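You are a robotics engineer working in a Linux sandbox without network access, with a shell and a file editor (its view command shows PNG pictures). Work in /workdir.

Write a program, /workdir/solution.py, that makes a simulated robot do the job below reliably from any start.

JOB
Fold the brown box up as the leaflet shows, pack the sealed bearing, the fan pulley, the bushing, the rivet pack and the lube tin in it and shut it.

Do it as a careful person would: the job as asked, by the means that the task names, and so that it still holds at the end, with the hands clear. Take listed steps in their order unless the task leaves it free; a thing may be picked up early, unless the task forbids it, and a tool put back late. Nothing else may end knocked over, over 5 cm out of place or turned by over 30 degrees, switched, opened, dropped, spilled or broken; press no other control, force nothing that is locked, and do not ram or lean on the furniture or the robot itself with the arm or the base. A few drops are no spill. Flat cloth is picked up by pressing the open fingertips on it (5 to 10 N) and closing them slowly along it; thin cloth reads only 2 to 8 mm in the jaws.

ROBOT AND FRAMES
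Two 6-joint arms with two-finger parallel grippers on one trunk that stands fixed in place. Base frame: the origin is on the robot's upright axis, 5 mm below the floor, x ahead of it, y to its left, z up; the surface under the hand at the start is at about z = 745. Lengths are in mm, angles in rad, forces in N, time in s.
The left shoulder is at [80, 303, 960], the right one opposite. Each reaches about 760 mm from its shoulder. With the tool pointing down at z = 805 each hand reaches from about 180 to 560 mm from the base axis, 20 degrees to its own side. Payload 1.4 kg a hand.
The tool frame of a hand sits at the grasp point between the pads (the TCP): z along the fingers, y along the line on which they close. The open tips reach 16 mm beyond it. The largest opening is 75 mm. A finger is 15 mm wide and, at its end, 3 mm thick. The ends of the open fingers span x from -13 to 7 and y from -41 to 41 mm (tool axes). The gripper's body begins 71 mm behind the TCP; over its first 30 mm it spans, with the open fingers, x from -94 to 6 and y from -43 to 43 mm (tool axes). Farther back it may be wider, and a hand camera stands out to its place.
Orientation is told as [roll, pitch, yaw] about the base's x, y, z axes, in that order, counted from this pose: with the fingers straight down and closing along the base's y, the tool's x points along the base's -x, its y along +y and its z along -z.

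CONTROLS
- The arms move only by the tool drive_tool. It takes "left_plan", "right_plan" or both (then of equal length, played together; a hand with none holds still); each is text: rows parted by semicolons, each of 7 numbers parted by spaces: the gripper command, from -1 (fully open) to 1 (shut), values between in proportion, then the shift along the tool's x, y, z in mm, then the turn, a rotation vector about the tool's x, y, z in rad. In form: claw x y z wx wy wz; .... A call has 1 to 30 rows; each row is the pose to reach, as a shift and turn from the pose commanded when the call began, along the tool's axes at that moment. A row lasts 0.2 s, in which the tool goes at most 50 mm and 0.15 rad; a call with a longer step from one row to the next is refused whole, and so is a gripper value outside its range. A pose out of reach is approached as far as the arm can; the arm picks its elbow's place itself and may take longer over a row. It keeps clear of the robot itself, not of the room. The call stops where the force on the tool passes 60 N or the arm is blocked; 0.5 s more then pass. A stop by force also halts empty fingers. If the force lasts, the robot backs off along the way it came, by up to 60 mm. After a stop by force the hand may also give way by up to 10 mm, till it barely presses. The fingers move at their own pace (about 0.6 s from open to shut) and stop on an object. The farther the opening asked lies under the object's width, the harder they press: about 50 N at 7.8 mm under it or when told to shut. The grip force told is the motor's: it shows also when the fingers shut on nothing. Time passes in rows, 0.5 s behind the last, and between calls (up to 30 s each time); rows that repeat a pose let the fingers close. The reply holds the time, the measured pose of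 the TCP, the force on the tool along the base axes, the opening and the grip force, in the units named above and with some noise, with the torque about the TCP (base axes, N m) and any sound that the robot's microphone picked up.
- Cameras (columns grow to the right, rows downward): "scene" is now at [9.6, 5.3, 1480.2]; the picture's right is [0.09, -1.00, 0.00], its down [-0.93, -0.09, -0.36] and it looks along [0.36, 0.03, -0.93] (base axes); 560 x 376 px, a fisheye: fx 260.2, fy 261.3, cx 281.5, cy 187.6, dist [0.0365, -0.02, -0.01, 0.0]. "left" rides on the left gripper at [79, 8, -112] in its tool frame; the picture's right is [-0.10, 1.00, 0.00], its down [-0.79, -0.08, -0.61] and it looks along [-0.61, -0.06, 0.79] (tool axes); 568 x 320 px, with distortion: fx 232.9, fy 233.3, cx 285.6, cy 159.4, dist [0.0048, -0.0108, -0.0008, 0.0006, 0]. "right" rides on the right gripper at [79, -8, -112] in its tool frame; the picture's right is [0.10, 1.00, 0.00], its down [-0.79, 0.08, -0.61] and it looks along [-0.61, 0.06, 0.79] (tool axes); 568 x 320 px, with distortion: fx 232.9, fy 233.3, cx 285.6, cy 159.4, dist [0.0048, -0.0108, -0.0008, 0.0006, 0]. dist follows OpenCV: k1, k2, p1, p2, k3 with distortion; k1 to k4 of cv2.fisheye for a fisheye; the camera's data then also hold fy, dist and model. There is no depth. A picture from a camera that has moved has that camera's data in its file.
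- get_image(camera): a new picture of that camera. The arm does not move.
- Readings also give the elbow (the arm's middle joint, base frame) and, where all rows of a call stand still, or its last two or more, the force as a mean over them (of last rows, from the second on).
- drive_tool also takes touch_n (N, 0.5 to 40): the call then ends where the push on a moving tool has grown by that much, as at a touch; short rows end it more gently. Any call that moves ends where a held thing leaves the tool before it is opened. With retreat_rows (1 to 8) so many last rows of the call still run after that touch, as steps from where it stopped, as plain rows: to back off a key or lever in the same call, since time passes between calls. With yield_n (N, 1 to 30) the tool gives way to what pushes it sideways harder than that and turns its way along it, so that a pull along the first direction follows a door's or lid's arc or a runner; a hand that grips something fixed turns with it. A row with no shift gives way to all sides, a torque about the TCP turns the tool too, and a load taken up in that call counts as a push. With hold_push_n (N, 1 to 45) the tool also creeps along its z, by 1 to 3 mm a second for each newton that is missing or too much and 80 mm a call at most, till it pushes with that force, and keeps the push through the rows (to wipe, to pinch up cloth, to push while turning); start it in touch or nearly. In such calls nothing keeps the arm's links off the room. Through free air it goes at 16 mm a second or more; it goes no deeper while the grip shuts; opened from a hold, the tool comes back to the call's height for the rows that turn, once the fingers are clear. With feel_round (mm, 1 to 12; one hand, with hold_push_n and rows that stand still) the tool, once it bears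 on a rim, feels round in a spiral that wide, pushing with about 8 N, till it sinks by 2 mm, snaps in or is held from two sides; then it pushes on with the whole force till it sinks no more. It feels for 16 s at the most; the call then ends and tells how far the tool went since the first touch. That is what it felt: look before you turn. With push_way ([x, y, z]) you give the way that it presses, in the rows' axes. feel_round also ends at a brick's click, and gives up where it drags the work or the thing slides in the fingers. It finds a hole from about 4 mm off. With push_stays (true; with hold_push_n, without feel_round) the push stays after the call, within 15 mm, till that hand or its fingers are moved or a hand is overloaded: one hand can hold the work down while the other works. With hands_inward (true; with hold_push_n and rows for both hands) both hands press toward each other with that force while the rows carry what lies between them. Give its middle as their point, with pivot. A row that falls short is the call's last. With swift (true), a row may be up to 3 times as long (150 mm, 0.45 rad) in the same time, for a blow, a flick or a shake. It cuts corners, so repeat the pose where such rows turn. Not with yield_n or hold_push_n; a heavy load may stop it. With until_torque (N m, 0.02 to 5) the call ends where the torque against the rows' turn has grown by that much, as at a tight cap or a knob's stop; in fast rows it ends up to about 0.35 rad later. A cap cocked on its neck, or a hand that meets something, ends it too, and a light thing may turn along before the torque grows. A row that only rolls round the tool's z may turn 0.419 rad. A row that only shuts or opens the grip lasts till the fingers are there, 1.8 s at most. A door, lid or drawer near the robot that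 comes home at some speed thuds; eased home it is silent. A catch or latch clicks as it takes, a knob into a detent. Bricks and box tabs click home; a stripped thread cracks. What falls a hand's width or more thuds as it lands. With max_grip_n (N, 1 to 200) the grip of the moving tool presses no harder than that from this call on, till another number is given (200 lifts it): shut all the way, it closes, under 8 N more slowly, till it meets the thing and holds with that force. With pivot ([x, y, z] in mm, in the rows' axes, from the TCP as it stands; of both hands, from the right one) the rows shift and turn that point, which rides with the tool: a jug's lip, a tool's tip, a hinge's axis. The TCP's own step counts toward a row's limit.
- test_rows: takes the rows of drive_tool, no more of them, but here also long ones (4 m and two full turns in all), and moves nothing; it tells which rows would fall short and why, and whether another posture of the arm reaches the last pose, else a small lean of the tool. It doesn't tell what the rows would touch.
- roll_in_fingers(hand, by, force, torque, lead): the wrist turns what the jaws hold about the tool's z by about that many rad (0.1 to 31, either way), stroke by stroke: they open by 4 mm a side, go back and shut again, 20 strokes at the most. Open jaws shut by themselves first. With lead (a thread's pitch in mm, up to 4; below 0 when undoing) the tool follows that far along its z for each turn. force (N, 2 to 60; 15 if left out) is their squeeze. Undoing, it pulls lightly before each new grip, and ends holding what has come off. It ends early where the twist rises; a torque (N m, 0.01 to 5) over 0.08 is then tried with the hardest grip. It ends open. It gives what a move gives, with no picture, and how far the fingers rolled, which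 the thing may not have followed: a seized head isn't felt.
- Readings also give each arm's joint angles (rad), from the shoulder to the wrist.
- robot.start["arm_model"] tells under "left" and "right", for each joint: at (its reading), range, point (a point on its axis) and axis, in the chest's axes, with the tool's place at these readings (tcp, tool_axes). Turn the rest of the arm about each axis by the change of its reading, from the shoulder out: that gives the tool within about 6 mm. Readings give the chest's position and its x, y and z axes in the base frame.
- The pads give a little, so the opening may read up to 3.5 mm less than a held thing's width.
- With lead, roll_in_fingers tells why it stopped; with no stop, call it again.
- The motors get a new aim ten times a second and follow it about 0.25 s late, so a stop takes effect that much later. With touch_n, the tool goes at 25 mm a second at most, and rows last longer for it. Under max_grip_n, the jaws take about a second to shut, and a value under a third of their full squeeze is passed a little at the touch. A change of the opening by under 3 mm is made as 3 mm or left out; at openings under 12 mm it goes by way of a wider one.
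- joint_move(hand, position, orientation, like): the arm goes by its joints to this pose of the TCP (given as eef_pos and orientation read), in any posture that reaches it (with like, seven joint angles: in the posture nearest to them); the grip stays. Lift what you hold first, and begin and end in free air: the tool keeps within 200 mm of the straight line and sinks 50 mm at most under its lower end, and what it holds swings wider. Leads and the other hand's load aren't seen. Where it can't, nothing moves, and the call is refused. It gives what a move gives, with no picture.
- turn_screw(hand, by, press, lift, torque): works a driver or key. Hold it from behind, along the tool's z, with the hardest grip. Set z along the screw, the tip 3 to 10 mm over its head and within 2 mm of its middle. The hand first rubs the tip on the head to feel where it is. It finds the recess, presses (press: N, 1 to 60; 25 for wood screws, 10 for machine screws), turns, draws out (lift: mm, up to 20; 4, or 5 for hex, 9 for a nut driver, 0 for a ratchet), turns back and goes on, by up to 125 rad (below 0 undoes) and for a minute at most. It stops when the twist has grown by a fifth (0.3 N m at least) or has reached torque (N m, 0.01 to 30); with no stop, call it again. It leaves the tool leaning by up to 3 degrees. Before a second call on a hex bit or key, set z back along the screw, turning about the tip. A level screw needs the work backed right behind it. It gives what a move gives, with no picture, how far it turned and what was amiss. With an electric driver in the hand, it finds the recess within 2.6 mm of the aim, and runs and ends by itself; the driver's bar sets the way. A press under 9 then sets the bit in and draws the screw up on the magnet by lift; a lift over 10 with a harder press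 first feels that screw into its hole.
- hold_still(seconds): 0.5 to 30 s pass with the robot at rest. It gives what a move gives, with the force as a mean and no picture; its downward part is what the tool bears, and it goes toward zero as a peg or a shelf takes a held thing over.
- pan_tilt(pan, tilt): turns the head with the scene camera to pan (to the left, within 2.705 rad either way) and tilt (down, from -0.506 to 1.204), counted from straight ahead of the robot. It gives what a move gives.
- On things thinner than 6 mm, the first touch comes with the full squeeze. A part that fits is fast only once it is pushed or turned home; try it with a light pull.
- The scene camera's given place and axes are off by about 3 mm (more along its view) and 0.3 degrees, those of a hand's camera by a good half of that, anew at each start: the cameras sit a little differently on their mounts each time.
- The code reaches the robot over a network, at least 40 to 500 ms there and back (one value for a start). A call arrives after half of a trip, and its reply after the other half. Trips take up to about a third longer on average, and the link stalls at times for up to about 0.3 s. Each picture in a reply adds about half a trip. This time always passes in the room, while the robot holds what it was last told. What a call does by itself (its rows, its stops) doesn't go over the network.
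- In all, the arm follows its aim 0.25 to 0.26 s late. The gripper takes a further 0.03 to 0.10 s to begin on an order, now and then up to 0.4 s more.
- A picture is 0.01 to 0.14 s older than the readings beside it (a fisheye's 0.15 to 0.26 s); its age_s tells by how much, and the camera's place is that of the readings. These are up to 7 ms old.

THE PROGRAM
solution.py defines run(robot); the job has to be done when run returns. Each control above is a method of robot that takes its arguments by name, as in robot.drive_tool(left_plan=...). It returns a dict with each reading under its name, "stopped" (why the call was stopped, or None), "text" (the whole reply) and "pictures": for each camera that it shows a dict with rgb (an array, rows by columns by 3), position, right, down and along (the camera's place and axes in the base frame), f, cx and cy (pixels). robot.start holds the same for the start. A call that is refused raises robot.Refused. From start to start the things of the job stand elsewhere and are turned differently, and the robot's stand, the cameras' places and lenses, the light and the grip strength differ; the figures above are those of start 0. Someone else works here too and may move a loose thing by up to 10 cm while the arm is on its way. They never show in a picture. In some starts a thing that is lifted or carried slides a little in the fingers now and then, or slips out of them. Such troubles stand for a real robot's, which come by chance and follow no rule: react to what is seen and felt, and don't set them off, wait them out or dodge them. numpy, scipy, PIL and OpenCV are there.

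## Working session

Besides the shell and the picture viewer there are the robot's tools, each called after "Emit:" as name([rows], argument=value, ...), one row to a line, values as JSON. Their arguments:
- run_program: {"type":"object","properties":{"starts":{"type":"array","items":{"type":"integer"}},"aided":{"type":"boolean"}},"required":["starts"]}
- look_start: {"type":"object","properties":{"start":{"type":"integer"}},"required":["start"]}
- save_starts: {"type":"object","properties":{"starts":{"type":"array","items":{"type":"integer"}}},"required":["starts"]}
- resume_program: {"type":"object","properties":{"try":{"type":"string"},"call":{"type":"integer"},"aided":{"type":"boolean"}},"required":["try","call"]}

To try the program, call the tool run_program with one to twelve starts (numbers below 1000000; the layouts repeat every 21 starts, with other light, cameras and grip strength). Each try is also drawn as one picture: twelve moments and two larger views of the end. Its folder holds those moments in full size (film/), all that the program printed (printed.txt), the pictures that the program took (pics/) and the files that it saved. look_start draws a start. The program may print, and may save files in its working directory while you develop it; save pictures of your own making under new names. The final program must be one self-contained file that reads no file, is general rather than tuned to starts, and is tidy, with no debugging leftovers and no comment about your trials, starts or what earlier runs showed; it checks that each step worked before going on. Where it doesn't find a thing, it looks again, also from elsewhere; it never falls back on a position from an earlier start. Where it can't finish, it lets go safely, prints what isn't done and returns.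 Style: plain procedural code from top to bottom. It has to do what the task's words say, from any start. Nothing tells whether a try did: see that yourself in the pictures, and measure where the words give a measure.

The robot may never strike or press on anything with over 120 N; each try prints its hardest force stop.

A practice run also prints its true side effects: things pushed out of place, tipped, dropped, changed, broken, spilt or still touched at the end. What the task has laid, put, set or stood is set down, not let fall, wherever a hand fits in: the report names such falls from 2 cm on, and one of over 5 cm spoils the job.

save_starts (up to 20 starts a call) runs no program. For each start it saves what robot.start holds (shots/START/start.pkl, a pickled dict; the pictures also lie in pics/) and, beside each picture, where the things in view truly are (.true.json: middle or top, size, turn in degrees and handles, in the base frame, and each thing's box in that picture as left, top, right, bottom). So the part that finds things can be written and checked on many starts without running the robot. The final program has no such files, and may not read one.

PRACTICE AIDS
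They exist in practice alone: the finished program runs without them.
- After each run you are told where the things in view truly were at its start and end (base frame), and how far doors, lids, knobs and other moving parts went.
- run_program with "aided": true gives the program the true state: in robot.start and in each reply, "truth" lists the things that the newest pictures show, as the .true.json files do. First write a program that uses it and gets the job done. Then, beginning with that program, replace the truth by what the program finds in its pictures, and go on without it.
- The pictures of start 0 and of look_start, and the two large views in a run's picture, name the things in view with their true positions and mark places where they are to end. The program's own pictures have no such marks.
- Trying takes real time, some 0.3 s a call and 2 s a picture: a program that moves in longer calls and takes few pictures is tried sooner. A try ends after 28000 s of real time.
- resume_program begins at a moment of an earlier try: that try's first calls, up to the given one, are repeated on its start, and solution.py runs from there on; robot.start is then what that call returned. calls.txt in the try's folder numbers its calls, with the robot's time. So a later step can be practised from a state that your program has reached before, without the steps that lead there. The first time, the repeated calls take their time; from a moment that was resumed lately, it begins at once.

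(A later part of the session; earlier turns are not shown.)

```bash
cd /workdir && cat src/j_fold.py
```

```text
# ---------------------------------------------------------------- folding

CREASE_MOMENT = 1.05            # N mm for each mm of a crease that is being folded
SET = 0.59                      # the share of a fold that stays when it has been held for some seconds
PINCH_PRESS = 33.0


def crease_point(name, option, finger, spot, roll, gap, force=(0, 0)):
    """The jaws lie across a crease, with the tip of the outer (1) or inner (-1) finger at a spot.

    The spot and the force are counted outward and upward from the crease; the roll leans the hand inward.
    """
    along, flip, pitch = option
    hinge, axis, outward, up = hinge_frame(name)
    R = turn(axis, roll) @ hand_axes(flip * outward, pitch)
    return place(hinge + along * axis + spot[0] * outward + spot[1] * up, R,
                 fingertip(finger * flip * gap / 2, pitch), gap, force[0] * outward + force[1] * up)


def crease_options(alongs, *more):
    return list(product(alongs, (1, -1), PITCHES, *more))


def crease_cost(along, flip, pitch, roll=-0.35):
    return abs(along) / 200 + abs(pitch - 0.2) / 2 + abs(roll + 0.35) / 2


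def polar(radius, angle):
    return radius * vec(np.cos(angle), np.sin(angle))


def pinch_point(name, option, anchor, roll, gap, press=0.0, order=None, push=0.0):
    """The inner fingertip stands this far inside a crease, and the hand is rolled about it."""
    p, R, _, force = crease_point(name, option, -1, (-anchor, CARD / 2), roll, gap, (-push, -press))
    return p, R, order or gap, force


def pinch_task(name, width, roll):
    def keys(*option):
        return [shifted(pinch_point(name, option, 67 - width, 15 * DEG, 75), 55 * EZ),
                pinch_point(name, option, 67 - width, 0, 75, PINCH_PRESS),
                pinch_point(name, option, 67 - width, roll, 65, PINCH_PRESS - 4),
                pinch_point(name, option, 45, 28 * DEG, 25, PINCH_PRESS - 4)]

    return crease_options((-25, 0, 25)), keys, crease_cost


def pinch(arm, name, option, width, start, angle, roll):
    """One stroke toward an angle: one fingertip pins the card while the other carries the panel's edge over.

    Returns the angle that the stroke should have reached.
    """
    anchor = min(67 - width * np.cos(start), 48)
    drop = np.clip(7 - width * np.sin(start), -2, 3.2)

    def at(*arguments):
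        return pinch_point(name, option, anchor, *arguments)

    rolls = np.linspace(0, roll, 8)[1:]
    slants = np.arcsin(np.minimum(np.sin(start) + anchor / width * np.sin(rolls), 0.995))
    gaps = anchor * np.cos(rolls) + width * np.cos(slants)
    least = anchor * np.cos(roll) + max(width * np.cos(angle - roll), 2) + 1
    tilt = -drop / 75
    move(arm, shifted(at(0, 75), 45 * EZ), shifted(at(tilt, 75), 8 * EZ), step=10, free=True)
    move(arm, *[at(tilt, 75, press) for press in (0, 4, PINCH_PRESS)], step=3)
    for _ in range(3):
        short = drop + 75 * option[1] * tool_pose(arm)[1][2, 1]
        if short < 1.4 or drop < 0:
            break
        log("short %.1f" % short)  # DEV
        tilt -= (short - 0.6) / 75
        move(arm, at(tilt, 75, PINCH_PRESS))
    first = grip(arm, 45, 10)
    if start < 12 * DEG:
        # Only friction lifts a flat edge, so the arm adds to the squeeze till the crease has given way.
        first, press = min(first, gaps[0]), PINCH_PRESS + world.edge_push - 3
        move(arm, at(tilt, first, press, 45, world.edge_push))
        move(arm, *[at(now, first, press, 45, world.edge_push) for now in (tilt / 2, 0, 0, *rolls[:3])],
             step=5, max_grip_n=12 + 1.2 * world.edge_push)
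        show(arm, "edge %s" % [first, arm.read_gap, arm.read_grip], fingertip(-option[1] * arm.read_gap / 2, option[2]))  # DEV
        if arm.read_gap < 49 and arm.read_grip < 3:
            world.edge_push = min(world.edge_push + 3, 12)
        rolls, gaps = rolls[3:], gaps[3:]
    move(arm, *[at(now, gap, PINCH_PRESS, max(gap - 14, least), world.edge_push / 3) for now, gap in zip(rolls, gaps)],
         step=8, max_grip_n=15 if start < 12 * DEG else 11)
    if anchor > 37 and angle > roll + np.pi / 2:
        gap = (anchor * np.sin(angle) + CARD / 2 * (1 + np.cos(angle))) / np.sin(angle - roll)
        move(arm, at(roll, gap, PINCH_PRESS, gap - 2), step=3, hold=2, max_grip_n=25)
        reached = angle
    else:
        reached = min(roll + slants[-1], angle)
    call("hold_still", seconds=8 if reached == angle else 2)
    show(arm, "pinch %.0f %s want %.0f" % (anchor, [first, arm.read_gap], reached / DEG), fingertip(-option[1] * arm.read_gap / 2, option[2]))  # DEV
    move(arm, at(roll - 3 * DEG, 75, 20), at(roll - 11 * DEG, 75, 3), shifted(at(15 * DEG, 75), 6 * EZ), step=5)
    move(arm, shifted(at(15 * DEG, 75), 55 * EZ), free=True)
    return reached


def fold_panel(name, angle):
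    """Fold a panel to an angle, stroke by stroke."""
    width = PANELS[name].width * world.x[SIZE]
    arm, option = take_places("fold the " + name, pinch_task(name, width, 31 * DEG))
    for _ in range(6):
        reached = pinch(arm, name, option, width, angle_of(name), angle, 31 * DEG)
        expect(name, reached * (SET if reached == angle else 0.53))
        look(arm)
        if reached == angle:
            break
    leave(arm)


def lift_inner_wall():
    arm, option = take_places("lift the inner wall", pinch_task("wall top", 53, 42 * DEG))
    expect("inner wall", 0.5 * pinch(arm, "wall top", option, 53, front_angles()[1], 75 * DEG, 42 * DEG))
    look(arm)
    leave(arm)


EAR_SPOTS = {(x, y): 0.2 * (y < 0) for x in (-50, 0, 50) for y in (-155, 200, 280)}


def fold_ear(name, angle):
    """Take an ear loosely between the jaws from above and twist it round its crease, with its side wall upright."""
    side = PANELS[name].parent
    start, first_side = angle_of(name), angle_of(side)

    def at(option, now, gap=8.0, side_angle=np.pi / 2):
        flip, lean, heading = option
        hinge, axis, outward, inward = hinge_frame(name, with_angles({side: side_angle}))
        along = blend(outward, inward, now)
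        R = turn(blend(EX, EY, heading), lean) @ hand_axes(flip * unit(cross(along, EZ)))
        return place(hinge + 37 * along, R, vec(-8, 0, 16), gap + 20 * abs(R[:, 1] @ axis))

    def keys(*option):
        first = at(option, start, 30, first_side)
        return [shifted(first, 55 * EZ), first] + [at(option, now) for now in np.linspace(start, angle, 4)[1:]]

    options = list(product((1, -1), vec(0, 7, 14, 20) * DEG, np.arange(-150, -29, 30) * DEG))
    arm, option = take_places("fold the " + name, (options, keys, lambda _, lean, __: 2 * lean),
                              holding(EAR_SPOTS, 18), [name])
    move(arm, keys(*option)[1], at(option, start), step=10, hold=1, free=True, max_grip_n=40)
    work(arm, [at(option, now) for now in np.linspace(start, angle, 19)], 14)
    show(arm, "ear", vec(-8, 0, 16))  # DEV
    call("hold_still", seconds=7)
    stays = SET * (angle - 5 * DEG)
    work(arm, [at(option, now, gap) for now, gap in np.linspace((angle, 8), (stays, 36), 8)[1:]], 16)
    move(arm, shifted(arm.aim, 40 * EZ), shifted(arm.aim, 60 * EZ, 75))
    expect(name, stays)
    expect(side, 79 * DEG, 5 * DEG)
    look(arm)
    leave(arm)


def front_angles():
    wall, top, inner = (world.x[crease(name)] for name in FRONT)
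    return wall, top + inner


FLOOR_SPOTS = {(x, y): abs(x) / 200 for x in (-30, 0, 30) for y in (25, 50)}


def raise_front():
    """Take the lifted inner wall between the pads and carry it up till the front wall stands."""
    wall, hem = front_angles()

    def at(option, wall, gap=0.0, pull=0.0):
        slope = 48 * DEG + wall / 2
        return crease_point("front wall", option, 1, polar(55, wall) + polar(27, slope), slope - np.pi / 2, gap,
                            polar(pull, wall + np.pi / 2))

    def under(option, away):
        slope = max(wall + hem, 50 * DEG)
        edge = polar(55, wall) + polar(46, wall + hem) - (0, CARD / 2)
        spot = edge - polar(min((edge[1] - 1) / np.sin(slope), 22), slope) + away
        return crease_point("front wall", option, 1, spot, slope - np.pi / 2, 36)

    def keys(*option):
        return [under(option, (35, 45)), under(option, (2, 0)), at(option, 60 * DEG, 40),
                at(option, 90 * DEG)]

    arm, option = take_places("raise the front wall", (crease_options((-25, 0, 25)), keys, crease_cost),
                              holding(FLOOR_SPOTS, 25), FRONT)
    move(arm, under(option, (24, 1)), step=10, free=True)
    move(arm, under(option, (1, 0)), step=5)
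    show(arm, "under", fingertip(option[1] * 18, option[2]))  # DEV
    work(arm, between(arm.aim, at(option, wall), 8), max_grip_n=30, hold=2)
    show(arm, "clamp %s" % arm.read_gap, fingertip(0, option[2]))  # DEV
    bend(arm, [at(option, now, pull=3.5) for now in np.linspace(wall + 0.1, 90 * DEG, 15)])
    call("hold_still", seconds=7)
    work(arm, [at(option, now * DEG) for now in (80, 70, 60)], 12)
    grip(arm, 40, 30)
    move(arm, shifted(arm.aim, 45 * EZ, 75))
    expect("front wall", 48 * DEG)
    expect("inner wall", hem)
    look(arm)
    leave(arm)


def hem_push(option, wall, hem, effort=1.0, away=(0, 0)):
    """The inner fingertip pushes on the inner wall, and the outer finger is just outside the front wall."""
    spot = polar(55, wall) + polar(36, wall + hem) + polar(CARD / 2, wall + hem - np.pi / 2) + away
    roll = np.interp((wall + hem) / DEG, (165, 225), (-25, 0)) * DEG
    gap = max((55 * np.cos(wall) + 5 - spot[0]) / np.cos(roll), 38)
    force = effort * polar(np.interp((wall + hem) / DEG, (100, 170), (1.5, 6)),
                           min(wall + hem + 10 * DEG, np.pi) + np.pi / 2)
    return crease_point("front wall", option, -1, spot, roll, gap, force)


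def hem_squeeze(option, gap=0.0):
    return crease_point("front wall", option, 0, (-3.5, 12), 0.0, gap, (0, -5))


def hem_keys(*option):
    return [hem_push(option, *front_angles(), 0, (15, lift)) for lift in (45, 5)] \
        + [hem_push(option, np.pi / 2, np.pi / 2), hem_squeeze(option)]


def hem_clamp(option, gap, press=0.0):
    """The jaws lean in over the doubled front wall, the inner fingertip low on the inner wall."""
    roll = option[3]
    middle = (-8.5, 15) + polar(5 * np.cos(roll) + 17 * np.sin(roll), roll)
    return crease_point("front wall", option[:3], 0, middle, roll, gap, (0, -press))


def hem_press(option, press):
    """The shut fingertips stand across the top of the front wall."""
    along, flip, _, twist = option
    hinge, axis, outward, up = hinge_frame("front wall")
    R = turn(up, twist) @ hand_axes(flip * outward)
    return place(hinge + along * axis - 5 * outward + 52 * up, R, vec(0, 0, 16), 0.0, -press * (up + 0.08 * outward))


CLAMPING = (crease_options((-60, -30, 0, 30, 60), vec(10, 25, 38) * DEG),
            lambda *option: [shifted(hem_clamp(option, 50.0), -55 * hem_clamp(option, 0)[1][:, 2]),
                             hem_clamp(option, 50.0), hem_clamp(option, 25.0, 4)],
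            lambda along, flip, pitch, roll: abs(pitch - 0.2) / 4 + roll / 4)
PRESSING = (crease_options((-50, -25, 0, 25, 50), vec(-90, 90) * DEG),
            lambda *option: [hem_squeeze(option[:3]), shifted(hem_press(option, 0), 30 * EZ), hem_press(option, 45)],
            lambda *option: crease_cost(*option[:3]) / 2)


def roll_hem():
    """Push the inner wall down over the ears with one fingertip and squeeze it against the front wall."""
    first_wall, first_hem = front_angles()
    place_box([PRESSING, CLAMPING], lambda: min(
        plan_hands(PRESSING, CLAMPING, FRONT, [])[0],
        plan_hands((crease_options([0]), hem_keys, crease_cost), holding(FLOOR_SPOTS, 22), FRONT, [])[0]))
    _, press, clamp = plan_work("lock the inner wall", PRESSING, CLAMPING, FRONT)
    arm, option = take_places("roll the inner wall over", (crease_options(press[:1]), hem_keys, crease_cost),
                              holding(FLOOR_SPOTS, 22), FRONT, placed=True)
    move(arm, hem_keys(*option)[1], step=10, free=True, max_grip_n=25)
    hems = np.maximum(np.linspace(55 * DEG, 120 * DEG, 13), first_hem)
    work(arm, [hem_push(option, *state) for state in np.linspace((first_wall, first_hem, 0.5), (82 * DEG, hems[0], 1), 8)]
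         + [hem_push(option, 85 * DEG, hem, 1.3) for hem in hems], 9)
    for force in (14, 22, 30):
        work(arm, [crease_point("front wall", option, -1, spot, roll * DEG, 4.0 - spot[0], (1, -force))
                   for spot, roll in (((-36, 36), -8), ((-34, 22), -5), ((-30, 12), -2))], 3, hold=1)
        show(arm, "down %s" % arm.read_gap, fingertip(-option[1] * arm.read_gap / 2, option[2]))  # DEV
        if tool_point(arm, fingertip(0, option[2]))[2] < box_point(0, 0, 28)[2]:
            break
    work(arm, [hem_squeeze(option)], 3, max_grip_n=200, hold=8)
    show(arm, "squeeze %s" % arm.read_gap, fingertip(-option[1] * arm.read_gap / 2, option[2]))  # DEV
    for name, angle in zip(FRONT, (90, 58, 120)):
        expect(name, angle * DEG, DEG)
    if 5 < arm.read_gap < 16:
        lock_hem(arm, press, clamp)
    else:
        move(arm, hem_squeeze(option, 75.0), shifted(hem_squeeze(option, 75.0), 75 * EZ), step=6)
    for name, angle in zip(FRONT, (90, 80, 100) if world.locked else (50, 38, 73)):
        expect(name, angle * DEG, DEG if world.locked else 7 * DEG)
    leave(arm)


def lock_hem(arm, press, clamp):
    """Hand the doubled wall over to the other hand, and press on its top till the tabs click."""
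    helper, clicks = other(arm), world.clicks
    move(helper, shifted(helper.aim, 0), shifted(helper.aim, 70 * EZ), step=20)
    travel(helper, CLAMPING[1](*clamp)[0])
    for name in WALLS[:2] + ["left front ear", "right front ear"]:
        expect(name, 89 * DEG, DEG)
    look(helper)
    move(helper, hem_clamp(clamp, 50.0), step=8, free=True)
    move(helper, hem_clamp(clamp, 0.0), hold=5, max_grip_n=16)
    move(helper, hem_clamp(clamp, 0.0, 4))
    show(helper, "clamp %s" % [helper.read_gap, helper.read_grip], fingertip(-clamp[1] * helper.read_gap / 2, clamp[2]))  # DEV
    move(arm, shifted(here(arm), 0, 30.0), hold=3)
    move(arm, shifted(arm.aim, 65 * EZ), shifted(hem_press(press, 0), 30 * EZ, 75.0), hold=1)
    look(arm)
    move(arm, shifted(hem_press(press, 0), 25 * EZ), hold=3, max_grip_n=20)
    move(arm, shifted(hem_press(press, 0), 4 * EZ), hem_press(press, 4), step=4)
    for force in (15, 22, 29, 36, 43, 50):
        move(arm, hem_press(press, force), hold=8)
        show(arm, "press %d" % force, vec(0, 0, 16))  # DEV
        world.locked = world.clicks - clicks >= 2
        if world.locked:
            break
    move(arm, hem_press(press, 0), shifted(hem_press(press, 0), 40 * EZ, 75.0))
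    rest(arm)
    move(helper, hem_clamp(clamp, 55.0 if world.locked else 75.0), hold=3)
    move(helper, shifted(helper.aim, -55 * helper.aim[1][:, 2]), step=10)


def lid_angles():
    return vec(world.x[crease("back wall")], world.x[crease("lid")])


def lid_ridge(wall, lid):
    """Where the flap's crease is, counted from the back wall's crease."""
    return polar(48, wall) + polar(173, wall + lid)


TRAY_SPOTS = {(x, y): abs(x) / 200 for x in (-30, 0, 30) for y in (-40, -20, 0, 30)}


def lift_lid():
    """Lift the lid by its upright flap, so that a finger gets under it."""
    flap, top = world.x[crease("flap")], 70 * DEG

    def at(option, slope, gap):
        roll = max(slope + flap - 92 * DEG, -40 * DEG)
        spot = lid_ridge(0.8 * slope, 0.2 * slope) + polar(18, slope + flap) + polar(min(gap / 2, 9), roll)
        return crease_point("back wall", option, 1, spot, roll, gap)

    def keys(*option):
        first = at(option, 0, 30)
        return [shifted(first, -55 * first[1][:, 2]), first, at(option, top, 0)]

    arm, option = take_places("lift the lid", (crease_options((-25, 0, 25)), keys, crease_cost),
                              holding(TRAY_SPOTS, 15), LID)
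    move(arm, at(option, 0, 30), step=10, free=True)
    grip(arm, 0, 20)
    work(arm, [at(option, now, 0) for now in np.linspace(0, top, 10)], 15)
    call("hold_still", seconds=7)
    work(arm, [at(option, now, 0) for now in np.linspace(top, 0.35 * top, 6)], 15)
    grip(arm, 40, 20)
    move(arm, shifted(arm.aim, -50 * arm.aim[1][:, 2], 75))
    expect("back wall", 26 * DEG)
    expect("lid", 0, 3 * DEG)
    look(arm)
    leave(arm)


def lid_push(option, angles, away=0.0, force=(0, 0), gap=0.0):
    """A fingertip lies against the lid's outer face near the flap; the other one takes over as the lid sinks."""
    along, twist, pitch = option
    hinge, axis, outward, up = hinge_frame("back wall")
    slope = np.sum(angles)
    lean = np.interp(slope / DEG, (20, 90), (36, 25)) * DEG
    spot = lid_ridge(*angles) - polar(26, max(slope, np.pi / 2 - lean)) + polar(CARD / 2 + away, slope - np.pi / 2)
    R = turn(axis, -lean - 17 * DEG * abs(np.sin(twist))) @ turn(outward, pitch) @ turn(EZ, twist) @ hand_axes(-axis)
    first, second = (vec(6 * np.cos(twist), side * np.sign(twist) * gap / 2, 16) for side in (1, -1))
    normal = blend(outward, up, slope - np.pi / 2)
    sunk = max(normal @ R @ (first - second), 0)
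    tip = hinge + along * axis + spot[0] * outward + max(spot[1], 14) * up + sunk * normal
    return tip - R @ first, R, gap, np.r_[force[0] * outward + force[1] * up, second if sunk else first]


LID_OPTIONS = list(product((-20, 0, 20), vec(-90, -60, -30, 0, 30, 60, 90) * DEG, vec(-25, -12, 0, 12, 25) * DEG))


def lid_cost(along, _, pitch):
    return abs(along) / 100 + abs(pitch) / 2


def raise_back():
    """Push the lid up from behind till the back wall stands, and keep it there to set the creases."""
    start, end = np.minimum(lid_angles(), vec(20, 0) * DEG), vec(90, 25) * DEG

    def keys(*option):
        first = lid_push(option, start, 12)
        return [shifted(first, 45 * hinge_frame("back wall")[2] + 15 * EZ), first,
                lid_push(option, end / 2), lid_push(option, end)]

    arm, option = take_places("raise the back wall", (LID_OPTIONS, keys, lid_cost), holding(TRAY_SPOTS, 15), LID)
    move(arm, keys(*option)[1], step=10, free=True)
    work(arm, [lid_push(option, now) for now in np.r_[np.linspace(start, (end[0], 15 * DEG), 14), [end]]], 14)
    call("hold_still", seconds=9)
    work(arm, [lid_push(option, now) for now in np.linspace(end, 0.4 * end, 8)], 25)
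    move(arm, shifted(arm.aim, 60 * hinge_frame("back wall")[2]))
    expect("back wall", 48 * DEG)
    expect("lid", 11 * DEG, 4 * DEG)
    leave(arm)


def straddle(option, slope, ahead, depth, force=(0, 0), gap=58.0, finger=1, slid=0.0):
    """The inner fingertip lies on the sloping lid; the outer one is this far ahead of its end and under its face."""
    tilt = np.arcsin(depth / gap)
    spot = (slid - 183, 48) + polar(173 + ahead, slope * DEG) + polar(CARD / 2 - depth, slope * DEG + np.pi / 2)
    if finger < 0:
        spot = spot - polar(gap, slope * DEG - tilt)
    return crease_point("front wall", option, finger, spot, slope * DEG - tilt, gap, force)


def front_stop(option, away=0.0, height=30.0):
    """The shut fingers stand against the outside of the front wall."""
    return crease_point("front wall", option, 0, (5 + away, height), -38 * DEG, 0.0)


def back_stop(option, away=0.0, force=(0, 0), height=27.0):
    """The shut fingers lean against the top of the back wall."""
    hinge, axis, outward, up = hinge_frame("back wall")
    R = turn(axis, -7 * DEG) @ turn(outward, option[2]) @ hand_axes(-np.sign(option[1]) * outward)
    return place(hinge + (10 + away) * outward + (height + 20) * up, R, vec(-6, 0, -4), 0.0,
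                 force[0] * outward + force[1] * up)


OVER = vec(90, 45) * DEG


def swing_keys(*option):
    first = lid_push(option, np.minimum(lid_angles(), vec(45, 8) * DEG), 20, gap=55)
    return [shifted(first, 45 * hinge_frame("back wall")[2]), first, lid_push(option, OVER, gap=55),
            lid_push(option, vec(90, 62) * DEG, gap=55), back_stop(option, 0, (-9, -5))]


def tuck_keys(*option):
    return [front_stop(option, 30, 70), front_stop(option), straddle(option, 42, 32, 24),
            straddle(option, 12, -10, 30, (-8, -2)), straddle(option, 0, 12, -8, (0, -14), 75, -1)]


SWING = [option for option in LID_OPTIONS if abs(option[1]) > 1], swing_keys, lid_cost
TUCK = crease_options([0]), tuck_keys, crease_cost


def plan_shutting(parts):
    """The rating, arm and option for the hand in front of the box, and those for the hand behind it."""
    return [(ranked(*task, [arm], parts, card_blocks(LID)) or [(0, arm, None)])[0]
            for task, arm in ((TUCK, world.front_arm), (SWING, other(world.front_arm)))]


def place_for_shutting():
    place_box([TUCK, SWING], lambda: min(plan[0] for plan in plan_shutting([])))


def shut_lid():
    """Swing the lid over, bend its flap in behind the front wall and press it home."""
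    def both(front_points, back_points, rows):
        paths = [[point for a, b in zip([arm.aim] + points, points) for point in between(a, b, rows)]
                 for arm, points in ((front, front_points), (back, back_points))]
        play_joints([track(front, paths[0]), track(back, paths[1])])
        front.aim, back.aim = front_points[-1], back_points[-1]
        show(front, "f", fingertip(grasp[1] * front.read_gap / 2, grasp[2])); show(back, " b", back.aim[3][3:]); take_view(front)  # DEV

    place_for_shutting()
    (_, front, grasp), (_, back, option) = plan_shutting(part_blocks())
    if not (grasp and option):
        raise Failed("the arms have no room to shut the lid")
    log("plan shut", np.round(grasp, 1), np.round(option, 1))  # DEV
    start = np.minimum(lid_angles(), vec(45, 8) * DEG)
    travel(front, front_stop(grasp, 30, 70))
    move(front, front_stop(grasp), max_grip_n=40)
    travel(back, swing_keys(*option)[0])
    look(back)
    move(back, swing_keys(*option)[1], step=10, free=True)
    move(back, *[lid_push(option, now, gap=55) for now in np.linspace(start, OVER, 8)[1:]],
         lid_push(option, vec(90, 62) * DEG, 0, (0, -2), 55), step=14)
    expect("back wall", 85 * DEG, 3 * DEG)
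    expect("lid", 62 * DEG)
    look(back)
    move(front, front_stop(grasp, 30), front_stop(grasp, 35, 150), straddle(grasp, 42, 32, 30), step=20)
    move(front, straddle(grasp, 21, 32, 24, (0, -1), finger=-1), step=8)
    show(front, "on", fingertip(grasp[1] * 29, grasp[2]))  # DEV
    move(back, shifted(back.aim, 25 * EZ + 20 * hinge_frame("back wall")[2]), back_stop(option, 40, height=80),
         back_stop(option, 25), step=15)
    expect("lid", 72 * DEG)
    look(front)
    both([front.aim], [back_stop(option, -3, (-2, -1))], 5)
    both([straddle(grasp, 21, 14, 25, (-2, -2), slid=6), straddle(grasp, 21, -10, 30, (-8, -3), slid=12)],
         [back_stop(option, -6, (-4, -3)), back_stop(option, -12, (-10, -5))], 5)
    both([straddle(grasp, 11, -10, 30, (-8, -3), slid=14)], [back_stop(option, -14, (-10, -5))], 5)
    both([straddle(grasp, 7, -2, 18, (-7, -8), 62, slid=14), straddle(grasp, 0, 12, -8, (0, -14), 75, -1, slid=14)],
         [back_stop(option, -14, (-9, -5)), back_stop(option, -14, (-4, -5))], 5)
    call("hold_still", seconds=8)
    both([shifted(front.aim, 0), shifted(front.aim, 50 * EZ)], [back.aim, back.aim], 5)
    move(back, back_stop(option, -14), back_stop(option, 30), back_stop(option, 40, height=80), step=6)
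    for name in LID[:2]:
        expect(name, np.pi / 2)
    expect("flap", 85 * DEG)
    leave(back)
```

```bash
cd /workdir && cat src/i_work.py
```

```text
# ---------------------------------------------------------------- placing the box and the hands

HOLD_GAP = 60.0
GOOD_RATING = 2.6
PITCHES = np.arange(-20, 41, 10) * DEG


def holding(spots, press):
    """The task of pressing both fingertips on flat card, at one of these places in the box frame."""
    def keys(x, y, heading, pitch):
        point = place(box_point(x, y, CARD / 2), hand_axes(blend(EX, EY, heading), pitch),
                      fingertip(0, pitch), HOLD_GAP, -press * EZ)
        return [shifted(point, 70 * EZ), shifted(point, 0), point]

    options = [(*spot, heading, pitch) for spot, heading, pitch
               in product(spots, np.arange(0, 360, 30) * DEG, vec(-20, 15, 35) * DEG)]
    return options, keys, lambda x, y, *_: spots[x, y]


def swept_blocks(arm, points):
    return [ball for p, R, _, _ in points for ball in arm_blocks(arm, true_joints_for(arm, p, R))]


def plan_hands(task, helping, moving, parts):
    """The best rating, arm and options for a task and for the other hand's task that helps it."""
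    best = 0, None, None, None
    for rating, arm, option in ranked(*task, blocks=parts, touched=card_blocks(moving), count=5):
        if not helping:
            return rating, arm, option, None
        if best[0] > rating - 0.1:
            break
        keys = task[1](*option)
        guarded = [ball for p, R, gap, force in keys
                   for ball in guard_blocks(arm, true_joints_for(arm, p, R), gap, force)]
        blocks = parts + card_blocks(flat_panels()) + swept_blocks(arm, keys)
        for second, _, help_option in ranked(*helping, [other(arm)], blocks, guarded=guarded):
            both = max(min(rating, second) + 0.2 * (rating + second - 6), 0.01)
            if both > best[0]:
                best = both, arm, option, help_option
    return best


def pose_change(start, end):
    return np.concatenate([(end - start)[..., :2], wrap(end - start)[..., 2:]], -1)


def pose_distance(start, end):
    return norm(pose_change(start, end) * [1, 0.7, 170])


def card_on_way(poses, count):
    """Points of the card at so many stages of a slide to each of these poses."""
    stages = world.x[POSE] + np.linspace(0, pose_change(world.x[POSE], poses), count)
    origin, R = box_pose()
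    points = (card_points(world.x, SLAB_POINTS[::4], SLAB_PANEL[::4]) - origin) @ R
    return points @ turn(EZ, -stages[..., 2]) + (stages * [1, 1, 0] + origin * EZ)[..., None, :]


def reachable_poses():
    """The present pose and those that the box can be slid to, each with a cost."""
    poses = world.work_pose + vec(*product(range(-150, 121, 25), range(-320, 321, 40), np.arange(-50, 51, 10) * DEG))
    points = card_on_way(poses, 4)
    room = distance(points, fixed_blocks()).min(-1)
    overhang = (off_table(points[-1]) * (points[-1, ..., 2] < table_height() + 6)).max(-1)
    usable = (room.min(0) > np.minimum(room[0], 20) - 2) & (room[-1] > 20) & (overhang < 30)
    in_way = sum((norm(points[1:, usable] - world.parts[name].centre).min((0, 2)) < 52)
                 * (20 if name in world.unmovable else 0.1) for name in loose_parts())
    poses, effort = np.vstack([world.x[POSE], poses[usable]]), 0.2 if upright_walls() else 3
    return poses, pose_distance(poses, world.work_pose) / 200 + np.r_[0, in_way + np.full(usable.sum(), effort)]


def best_pose(tasks, rating_here):
    """Where the box had best be for one hand's task or for both hands' tasks."""
    poses, costs = reachable_poses()
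    shapes = [(*stack([keys(*option) for option in options])[:2], vec(*[cost(*option) for option in options]))
              for options, keys, cost in tasks]

    def in_reach(pose, arm, p, R, option_costs):
        change, origin = pose_change(poses[0], pose), box_pose()[0]
        turning = turn(EZ, change[2])
        ease = joint_ease(arm, true_joints_for(arm, (p - origin) @ turning.T + origin + change * [1, 1, 0],
                                               turning @ R))
        return ((2 + np.minimum(ease, 1) - option_costs) * (ease > 0)).max()

    hopes, best, best_value, trials = GOOD_RATING - costs, poses[0], -9, 0
    while trials < 30 and hopes.max() > best_value + 0.02:
        k = hopes.argmax()
        reach = vec(*[[in_reach(poses[k], arm, *shape) for arm in world.arms] for shape in shapes])
        bound = np.minimum(reach[0], reach[1:, ::-1].min(0, initial=3)).max()
        if bound > 0 and bound - costs[k] < hopes[k] - 0.01:
            hopes[k] = bound - costs[k]
            continue
        if bound > 0:
            world.x[POSE] = poses[k]
            rating, trials = min(rating_here(), GOOD_RATING), trials + 1
            world.x[POSE] = poses[0]
            if rating > 0 and rating - costs[k] > best_value:
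                best, best_value = poses[k], rating - costs[k]
            hopes = np.minimum(hopes, max(rating, 1.5) + pose_distance(poses, poses[k]) / 60 - costs)
        hopes[k] = -np.inf
    return best


def upright_walls():
    return [name for name in WALLS if angle_of(name) > 70 * DEG]


def slide_box(pose):
    """Take the box to this x, y and yaw: by an upright wall or, while it has none, by pressing on its floor."""
    start, origin, walls = world.x[POSE], box_pose()[0].copy(), upright_walls()
    change = pose_change(start, pose)

    def at(option, share, held=True):
        wall, along, flip, pitch = option
        if walls:
            angle = angle_of(walls[wall])
            p, R, gap, force = crease_point(walls[wall], option[1:], 0, polar(26, angle), angle - 88 * DEG,
                                            0.0 if held else 26.0)
        else:
            p, R, gap, force = crease_point(WALLS[wall], option[1:], 0, (-100, CARD / 2), 0.0, 75.0, (0, -12 * held))
        turning = turn(EZ, share * change[2])
        return origin + share * change * [1, 1, 0] + turning @ (p - origin), turning @ R, gap, force

    def keys(*option):
        return [shifted(at(option, 0, False), 55 * EZ)] + [at(option, share) for share in (0, 0.5, 1)]

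    options = [(wall, *option) for wall in range(len(walls or WALLS)) for option in crease_options((-45, 0, 45))]
    arm, option = choose("slide the box", options, keys, lambda _, *option: crease_cost(*option),
                         blocks=part_blocks(*world.packed), touched=card_blocks(FRONT))
    travel(arm, keys(*option)[0])
    move(arm, at(option, 0, False), step=10, free=True)
    move(arm, at(option, 0), hold=4, max_grip_n=25)
    move(arm, *[at(option, share) for share in np.linspace(0, 1, 7)[1:]], step=10, hold=2, free=bool(walls))
    move_box(start + change)
    move(arm, at(option, 1, False), hold=3)
    move(arm, shifted(arm.aim, 40 * EZ), shifted(arm.aim, 70 * EZ, 75.0), step=12)
    leave(arm)


def place_box(tasks, rating_here):
    for _ in range(4):
        pose = best_pose(tasks, rating_here)
        if pose_distance(world.x[POSE], pose) < 8:
            break
        log("slide", pose * [1, 1, 1 / DEG])  # DEV
        if make_room([block(point, (0, 0, 0), pad=15) for point in card_on_way(pose, 4)[1:].reshape(-1, 3)]):
            slide_box(pose)


def plan_work(what, task, helping=None, moving=()):
    """The arm and the options for a task and its helping task, with the parts that hinder them put aside."""
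    unhindered, arm, option, _ = plan_hands(task, helping, moving, [])
    plan = plan_hands(task, helping, moving, part_blocks())
    if plan[0] < min(unhindered, GOOD_RATING) - 0.2:
        make_room(swept_blocks(arm, task[1](*option)))
        plan = plan_hands(task, helping, moving, part_blocks())
    if not plan[0]:
        raise Failed("the arms have no room to " + what)
    log("plan", what, plan[1].hand[0], np.round(plan[2], 1).tolist(), np.round(plan[3] or [], 1).tolist(), round(plan[0] - 2, 2))  # DEV
    return plan[1:]


def take_places(what, task, helping=None, moving=(), placed=False):
    """Place the box for a task, put the helping hand in its place and bring the other to its start."""
    if not placed:
        place_box([task, helping] if helping else [task], lambda: plan_hands(task, helping, moving, [])[0])
    arm, option, help_option = plan_work(what, task, helping, moving)
    if helping:
        first, *others = helping[1](*help_option)
        travel(other(arm), first)
        move(other(arm), *others)
    travel(arm, task[1](*option)[0])
    look(arm)
    return arm, option


def work(arm, points, step=6.0, **options):
    """Follow a path while the holding hand leans against its sideways force."""
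    path, holder = through(arm.aim, points, step), other(arm)
    p, R, gap, force = holder.aim
    leaning = [(p, R, gap, np.r_[-0.8 * point[3][:2], force[2:]]) for point in path]
    play_joints([track(arm, path), track(holder, leaning)], **options)
    arm.aim, holder.aim = path[-1], leaning[-1]


def bend(arm, points, stride=5):
    """Work along points a few at a time, and adjust their forces by how far the hand lags or leads."""
    effort, efforts = 1.0, []
    for first in range(0, len(points), stride):
        work(arm, [(p, R, gap, force * np.repeat((effort, 1), 3))
                   for p, R, gap, force in points[first:first + stride]], 9)
        q = true_joints(arm)
        push = joint_loads(arm, q, arm.aim[3])[1]
        lag = push @ (true_joints_for(arm, *arm.aim[:2]) - q) / (push @ (push / STIFFNESS) + 0.02)
        efforts.append("%.1f %s" % (effort * (1 + lag), trs(world.last)))  # DEV
        effort = np.clip(effort * (1 + 0.7 * lag), 0.4, 1.8)
    log(" | ".join(efforts))  # DEV


def leave(arm):
    """Take both hands away from the box."""
    rest(arm)
    holder = other(arm)
    if not at_rest(holder):
        move(holder, shifted(holder.aim, 0), shifted(holder.aim, 70 * EZ), step=20)
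        rest(holder)
    take_stock()
```

```bash
cd /workdir && cat src/d_room.py src/e_move.py
```

```text
# ---------------------------------------------------------------- clearance

# Balls that cover a finger (y counted from its pad) and the rest of a hand, in the tool frame.
FINGER_BALLS = vec((1, 2, 11, 5), (1, 5, -8, 6), (-20, 5, -10, 6), (-2, 9, -32, 9), (-22, 9, -32, 9),
                   (-44, 9, -35, 9), (-6, 17, -60, 13), (-44, 17, -60, 13), (-80, 17, -66, 13))
HAND_BALLS = vec(*[(x, y, -89, 20) for x in (-13, -44, -75) for y in (-24, 24)],
                 (-44, 0, -122, 35), (12, 0, -125, 18), (48, 0, -125, 14), (88, 0, -120, 26))
LINK_BALLS = [(5, 5, 0, 38), (4, 4, 0, 38), (3, 4, 0.5, 40), (3, 3, 0, 42), (2, 3, 0.75, 48), (2, 3, 0.5, 55),
              (2, 3, 0.25, 55), (2, 2, 0, 55), (1, 2, 0.6, 50)]
FINGER_COUNT = 2 * len(FINGER_BALLS)
BALL_RADII = np.r_[FINGER_BALLS[:, 3], FINGER_BALLS[:, 3], HAND_BALLS[:, 3], vec(*LINK_BALLS)[:, 3]]
# The robot keeps its two arms' commanded poses about this far apart; it does not count the cameras.
GUARD_RADII = BALL_RADII + np.r_[np.full(FINGER_COUNT + 8, 8), -80, -80, 10, 0, 0, 10, 25, 30, 30, 25, 10]


def block(centre, half, R=np.eye(3), pad=0.0):
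    return np.r_[centre, half, pad, R.ravel()]


PLINTH = block((0, 0, 820), (160, 410, 73))
BODY_BLOCKS = [block((0, 0, 700), (160, 405, 193), pad=8), block((0, 0, 1200), (60, 70, 400), pad=20)]


def arm_balls(arm, q, gap, cal=None):
    p, R, points = true_chain(arm, q, cal)
    finger = FINGER_BALLS[:, :3] + EY * (gap + 0 * q[..., 0])[..., None, None] / 2
    hand = np.concatenate([finger, finger * [1, -1, 1], 0 * finger[..., :1, :] + HAND_BALLS[:, :3]], -2)
    links = np.stack([points[..., a, :] * (1 - t) + points[..., b, :] * t for a, b, t, _ in LINK_BALLS], -2)
    return np.concatenate([hand @ inverse(R) + p[..., None, :], links], -2)


def card_blocks(but=()):
    blocks = []
    for name, (shift, R) in panel_frames(world.x).items():
        outline = world.x[SIZE] * PANELS[name].outline
        low, high = outline.min(0), outline.max(0)
        if name not in but:
            blocks.append(block(shift + R @ (low + high) / 2, (high - low + CARD * EZ) / 2, R))
    return blocks


def flat_panels():
    return [name for name, (_, R) in panel_frames(world.x).items() if R[2, 2] > 0.99]


def table_height():
    return world.x[BOX][2] - CARD / 2


def table_block():
    return block((0, 0, table_height() - 200), (2000, 2000, 200))


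def off_table(points):
    return distance(points * [1, 1, 0] + world.table[2] * EZ, [world.table])


def part_blocks(*but):
    """Blocks for the parts; a round one takes three."""
    return [block(part.centre, part.size / 2 * shape, turn(EZ, part.yaw + angle * DEG))
            for part in world.parts.values() if part.name not in but
            for shape, angle in ([(1, 0)] if part.size[0] > part.size[1] else
                                 product([(0.93, 0.53, 1)], (0, 60, 120)))]


def fixed_blocks():
    return BODY_BLOCKS + world.leaflet + world.walls


def other(arm):
    return world.arms[arm is world.arms[0]]


def arm_blocks(arm, q=None, margin=15):
    balls = arm_balls(arm, true_joints(arm) if q is None else q, arm.gap)
    return [block(centre, (0, 0, 0), pad=radius + margin) for centre, radius in zip(balls, BALL_RADII)]


def guard_blocks(arm, q, gap, force):
    balls = arm_balls(arm, q + joint_loads(arm, q, force)[1] / STIFFNESS, gap)
    return [block(centre, (0, 0, 0), pad=radius) for centre, radius in zip(balls, GUARD_RADII)]


def distance(points, blocks):
    """How far each point is from the nearest block."""
    nearest = np.full(points.shape[:-1], 1e4)
    for item in blocks:
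        over = np.abs((points - item[:3]) @ item[7:].reshape(3, 3)) - item[3:6]
        outside = np.maximum(over, 0)
        depth = np.minimum(np.maximum(np.maximum(over[..., 0], over[..., 1]), over[..., 2]), 0)
        nearest = np.minimum(nearest, np.sqrt(np.einsum("...i,...i", outside, outside)) + depth - item[6])
    return nearest


def clearance(arm, q, gap, blocks, touched=()):
    """The least room around an arm. Its fingers may meet the touched blocks."""
    balls = arm_balls(arm, q, gap)
    as_read = arm_balls(arm, q - world.x[arm.cal][ZERO], gap, 0 * CAL_MEAN)
    room = np.minimum(distance(balls, blocks), distance(as_read, BODY_BLOCKS))
    room[..., FINGER_COUNT:] = np.minimum(room[..., FINGER_COUNT:],
                                          distance(balls[..., FINGER_COUNT:, :], touched))
    return (room - BALL_RADII).min(-1)


def joint_margin(arm, q):
    """The least angle left to a joint's stop; 150 mm of spare reach count as one rad."""
    read = q - world.x[arm.cal][ZERO]
    low = np.maximum(arm.limits[:, 0], [-2, -2, 0, -2, 0.15, -3])
    high = np.minimum(arm.limits[:, 1], [2, 3, 3, 2, np.pi - 0.15, 3])
    bend = q[..., 2] - FOREARM_BEND
    spare = (UPPER_ARM + FOREARM) * bend * np.abs(bend) / 8
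    return np.minimum(np.minimum(read - low, high - read).min(-1), spare / 150)


def stack(paths):
    """Paths of equal length as arrays of positions, axes, gaps and forces."""
    return [np.array([[point[k] for point in path] for path in paths], float) for k in range(4)]


def joint_ease(arm, q):
    """From 1 up, these paths keep well off the joints' stops; under 0, they are unusable."""
    jumps = np.abs(np.diff(q, axis=-2)).max((-1, -2), initial=0) > 2.2
    return np.where(jumps, -1, (joint_margin(arm, q).min(-1) - 0.05) / 0.2)


def rate(arm, keys, costs, blocks, touched, guarded, keep=60):
    """Rate stacked key poses by their room at the joints and around the arm; under 0 is unusable."""
    p, R, gap, force = keys
    q = true_joints_for(arm, p, R)
    ease = joint_ease(arm, q)
    rating = np.full(ease.shape, -1.0)
    order = np.argsort(costs - np.minimum(ease, 1), kind="stable")
    order = order[ease[order] > 0]
    for first in range(0, len(order), keep):
        some = order[first:first + keep]
        if rating.max() >= min(ease[some[0]], 1) - costs[some[0]] + 2:
            break
        push = joint_loads(arm, q[some], force[some])[1]
        aim = q[some] + push / STIFFNESS
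        worst = np.minimum.reduce([
            (1.25 - strain(arm, q[some], push).max(-1)) / 0.25,
            ease[some], (joint_margin(arm, aim).min(-1) - 0.04) / 0.15,
            (clearance(arm, q[some], gap[some], blocks, touched).min(-1) - 2) / 20,
            clearance(arm, aim, gap[some], BODY_BLOCKS).min(-1) / 10])
        apart = (distance(arm_balls(arm, aim, gap[some]), guarded) - GUARD_RADII).min((-1, -2))
        merit = np.minimum(worst, 1) + np.minimum(apart / 40 - 1, 0) - costs[some]
        rating[some] = np.where(worst > 0, np.maximum(merit + 2, 0.01), -1)
    return rating


def ranked(options, keys_of, cost_of, arms=None, blocks=(), touched=None, guarded=(), count=1):
    """Each arm's best (rating, arm, option) for a motion whose key poses depend on the option."""
    keys, costs = stack([keys_of(*option) for option in options]), vec(*[cost_of(*o) for o in options])
    touched = (card_blocks() if touched is None else touched) + [table_block()]
    found = []
    for arm in arms or world.arms:
        rating = rate(arm, keys, costs, fixed_blocks() + list(blocks), touched, guarded)
        found += [(rating[k], arm, options[k]) for k in np.argsort(-rating)[:count] if rating[k] > 0]
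    return sorted(found, key=lambda item: -item[0])


def choose(what, *arguments, **options):
    found = ranked(*arguments, **options)
    if not found:
        raise Failed("no arm has room to " + what)
    log("choose", what, found[0][1].hand[0], np.round(found[0][2], 1).tolist(), round(found[0][0] - 2, 2))  # DEV
    return found[0][1:]


# ---------------------------------------------------------------- motion

REST_JOINTS = vec(-0.15, -0.45, 2.25, 1.25, np.pi / 2, 0)


def call(name, **arguments):
    reply = getattr(world.robot, name)(**arguments)
    if "left_eef_pos" in reply:
        for arm in world.arms:
            read_arm(arm, reply)
    world.clicks += str(reply.get("heard")).count("click")
    world.last = reply  # DEV
    note_truth(reply)  # DEV
    [log("HEARD", line) for line in reply["text"].split("\n") if re.search("sound|hear|click|thud", line)]  # DEV
    return reply


def friction_lead(arm, load, way):
    """How far the command has to run ahead for each joint to move the given way."""
    learnt = np.where(way > 0, arm.extra[0], arm.extra[1])
    return way * (FRICTION + LOAD_FRICTION * np.abs(load)) + learnt


def plan_commands(arm, joints, gaps, forces):
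    """Joint commands that allow for friction, sag and the force to be exerted."""
    weight, push = joint_loads(arm, joints, forces)
    push = push / np.maximum(strain(arm, joints, push), 1)[:, None]
    at, way, run, ways = true_joints(arm), arm.way, np.zeros(6), []
    for q, rising in zip(joints, np.diff(norm(push), prepend=np.inf) > 0.5):
        moving = np.abs(q - at) > 0.0015
        run = np.where(moving, np.where(np.sign(q - at) == way, run, 0) + np.abs(q - at), run)
        way = np.where(moving, np.sign(q - at), 0 if rising else way)
        at = np.where(moving, q, at)
        ways.append(way)
    lead = friction_lead(arm, weight + push, np.array(ways)) + push / STIFFNESS
    read = joints - joint_error(world.x[arm.cal], weight + STIFFNESS * lead)
    low = np.maximum(arm.limits[:, 0] + 0.01, [-3, -3, FOREARM_BEND + 0.1, -3, 0, -3])
    commands = np.c_[np.clip(read + lead, low, arm.limits[:, 1] - 0.01), gaps]
    return SimpleNamespace(commands=commands, way=way, run=run, read=read[-1])


def send_rows(arms, commands, **options):
    """Play joint commands (rows by arms by 7) in one call; returns how many of them were played."""
    plans = {}
    for k, arm in enumerate(arms):
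        (p0, R0), (p, R) = chain(arm, arm.command)[:2], chain(arm, commands[:, k, :6])[:2]
        rows = np.c_[np.clip(1 - commands[:, k, 6] / 37.5, -1, 1), (p - p0) @ R0, rotvec(R0.T @ R)]
        plans[arm.hand + "_plan"] = ";".join(" ".join("%.5f" % v for v in row) for row in rows)
    reply = call("drive_tool", **plans, **options)
    why = reply["stopped"] or " ".join(key for key in reply if "out of reach" in key)
    row = re.search(r"stopped in row (\d+)", why)
    played = min(int(row[1]), len(commands)) if row else len(commands)
    for k, arm in enumerate(arms):
        arm.command, arm.gap = commands[played - 1, k, :6], commands[played - 1, k, 6]
    if why:
        log("CUT", why, [reply[key] for key in reply if "out of reach" in key])  # DEV
        reply = call("hold_still", seconds=1)
        for arm in arms:
            recover_command(arm, reply)
        if reply["stopped"] and ("left the tool" not in why or any(arm.load for arm in arms)):
            raise Failed("a move was cut short: " + why)
    return played


def recover_command(arm, reply):
    """After a stop, work out the pose that the robot now aims at from the force that it reads."""
    p, _, points, axes = chain(arm, arm.q)
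    torque = 1e-3 * cross(axes, p - points) @ reply[arm.hand + "_contact_force"] \
        + axes @ reply[arm.hand + "_wrist_torque"]
    arm.command, arm.in_step = arm.q - torque / STIFFNESS, False
    arm.aim = here(arm)


def send_commands(arms, commands, **options):
    """Play joint commands, with as many rows between them and in as many calls as it takes."""
    while len(commands):
        knots = np.concatenate([[[np.r_[arm.command, arm.gap] for arm in arms]], commands])
        size = np.abs(np.diff(knots[..., :6], axis=0)).max((1, 2)) / 0.2
        for k, arm in enumerate(arms):
            p, R = chain(arm, knots[:, k, :6])[:2]
            size = np.maximum.reduce([size, norm(np.diff(p, axis=0)) / 47,
                                      norm(rotvec(inverse(R[:-1]) @ R[1:])) / 0.142])
        rows = np.concatenate([np.linspace(a, b, int(s) + 2)[1:] for a, b, s in zip(knots, knots[1:], size)])
        commands = rows[send_rows(arms, rows[:30], **options):]


def play_joints(tracks, hold=0, free=False, **options):
    """Follow (arm, joints, gaps, forces) tracks together. Free moves also teach the joint friction."""
    arms = [track[0] for track in tracks]
    plans = [plan_commands(*track) for track in tracks]
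    rows = np.arange(max(len(plan.commands) for plan in plans) + hold)
    send_commands(arms, np.stack([plan.commands.take(rows, 0, mode="clip") for plan in plans], 1), **options)
    for arm, plan in zip(arms, plans):
        arm.way = plan.way
        if free and arm.in_step:
            change = 0.4 * np.clip(plan.read - arm.q, -0.02, 0.02) * (plan.run > 0.03)
            arm.extra = arm.extra + [change * (plan.way > 0), change * (plan.way < 0)]


def track(arm, path):
    p, R, gaps, forces = (values[0] for values in stack([path]))
    joints = true_joints_for(arm, p, R)
    if joint_margin(arm, joints).min() < -0.2:
        raise Failed("a pose is out of the %s arm's reach" % arm.hand)
    return arm, joints, gaps, forces


def play(arm, path, **options):
    """Follow a path of (position, axes, gap, force) points, one every 0.2 s."""
    play_joints([track(arm, path)], **options)
    arm.aim = path[-1]


def place(point, R, tool, gap, force=np.zeros(3)):
    """The path point that has this point of the tool at that point of the room."""
    return point - R @ tool, R, gap, np.r_[force, tool]


def between(start, end, count):
    turning = rotvec(end[1] @ start[1].T)
    return [(start[0] + (end[0] - start[0]) * t, rot(turning * t) @ start[1],
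             start[2] + (end[2] - start[2]) * t, start[3] + (end[3] - start[3]) * t)
            for t in np.arange(1, count + 1) / count]


def through(start, points, step):
    """A path from a start (left out) through the points, in steps of about this length."""
    path = [start]
    for end in points:
        last = path[-1]
        size = max(norm(end[0] - last[0]), 80 * norm(rotvec(end[1] @ last[1].T))) / step
        path += between(last, end, int(max(size, norm(end[3][:3] - last[3][:3]) / 9)) + 1)
    return path[1:]


def here(arm):
    return (*tool_pose(arm), arm.gap, NO_FORCE)


def shifted(point, shift, gap=None):
    return point[0] + shift, point[1], point[2] if gap is None else gap, np.r_[0, 0, 0, point[3][3:]]


def move(arm, *points, step=15.0, **options):
    play(arm, through(arm.aim, points, step), **options)


def grip(arm, gap, force):
    """Work the fingers alone; returns the opening that they come to."""
    rows = np.array([[np.r_[arm.command, gap]]] * 5)
    rows[0, 0, 5] -= 0.008 * (arm.way[5] or 1)          # a row that moves does not wait for the jaws
    send_rows([arm], rows, max_grip_n=force)
    arm.aim = (*arm.aim[:2], gap, arm.aim[3])
    return arm.read_gap


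def joint_line(knots, step):
    return np.concatenate([np.linspace(a, b, int(np.abs(b - a).max() / step) + 2)[1:]
                           for a, b in zip(knots, knots[1:])])


def find_route(arm, start, goal, gap, blocks):
    """Joint-space corners of a clear route; near its ends it may pass as close as they lie."""
    ends = np.array([start, goal])
    room, tips = clearance(arm, ends, gap, blocks), true_chain(arm, ends)[0]

    def clear(a, b):
        q = joint_line([a, b], 0.04)
        away = norm(true_chain(arm, q)[0][:, None] - tips)
        wanted = np.minimum((np.minimum(room, 12) - 4 + 0.2 * away).min(1), 25)
        return (clearance(arm, q, gap, blocks) > wanted).all()

    if clear(start, goal):
        return [start, goal]
    lifts = [np.zeros(6), vec(0, -0.2, 0.05, 0.1, 0, 0), vec(0, -0.45, 0.15, 0.15, 0, 0)]
    firsts, lasts = ([q for q in (np.clip(end + lift, *(arm.limits + [0.15, -0.15]).T) for lift in lifts)
                      if clear(end, q)] for end in ends)
    random = np.random.default_rng(0)
    for spread in (0, 0.2, 0.4, 0.7):
        vias = start + (goal - start) * random.uniform(0.2, 0.8, (60, 1)) \
            + spread * (random.normal(size=(60, 6)) - [0, 1.2, 0, 0, 0, 0])
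        vias = vias[(joint_margin(arm, vias) > 0.1) & (clearance(arm, vias, gap, blocks) > 30)]
        middles = [[q] for q in sorted(vias, key=lambda q: norm(q - ends).sum())[:12]] if spread else [[]]
        for middle, first, last in product(middles, firsts, lasts):
            knots = [first] + middle + [last]
            if all(clear(a, b) for a, b in zip(knots, knots[1:])):
                return [start] + knots + [goal]
    raise Failed("the %s arm has no clear route" % arm.hand)


def travel_joints(arm, goal, gap=None):
    gap = arm.gap if gap is None else gap
    route = find_route(arm, true_joints(arm), goal, max(gap, arm.read_gap), everything_but(arm))
    joints = joint_line(route, 0.01)
    p, R = true_chain(arm, joints)[:2]
    steps = np.maximum.reduce([norm(np.diff(p, axis=0)) / 40, np.abs(np.diff(joints, axis=0)).max(1) / 0.16,
                               norm(np.diff(R, axis=0).reshape(-1, 9)) / 0.17])
    rows = np.r_[np.nonzero(np.diff(np.floor(np.r_[0, np.cumsum(steps)] + 0.5)))[0], -1]
    play_joints([(arm, joints[rows], np.full(len(rows), gap), NO_FORCE)], hold=1, free=True)
    arm.aim = (p[-1], R[-1], gap, NO_FORCE)


def travel(arm, point):
    """Go to a point in free air by a clear route."""
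    travel_joints(arm, true_joints_for(arm, *point[:2]), point[2])


def at_rest(arm):
    return np.abs(true_joints(arm) - REST_JOINTS).max() < 0.15


def rest(arm):
    if not at_rest(arm):
        travel_joints(arm, REST_JOINTS)
    if not arm.in_step:
        take_control(arm)


def take_control(arm):
    """Make the robot's own idea of the commanded pose known, by commanding the present one."""
    p, R = arm.read_p + 5 * EZ, arm.read_R
    call("joint_move", hand=arm.hand, position=p.tolist(),
         orientation=Rotation.from_matrix(R @ TOOL_DOWN).as_euler("xyz").tolist())
    arm.command, arm.in_step = solve_joints(arm, p, R), True
    arm.aim = here(arm)
```

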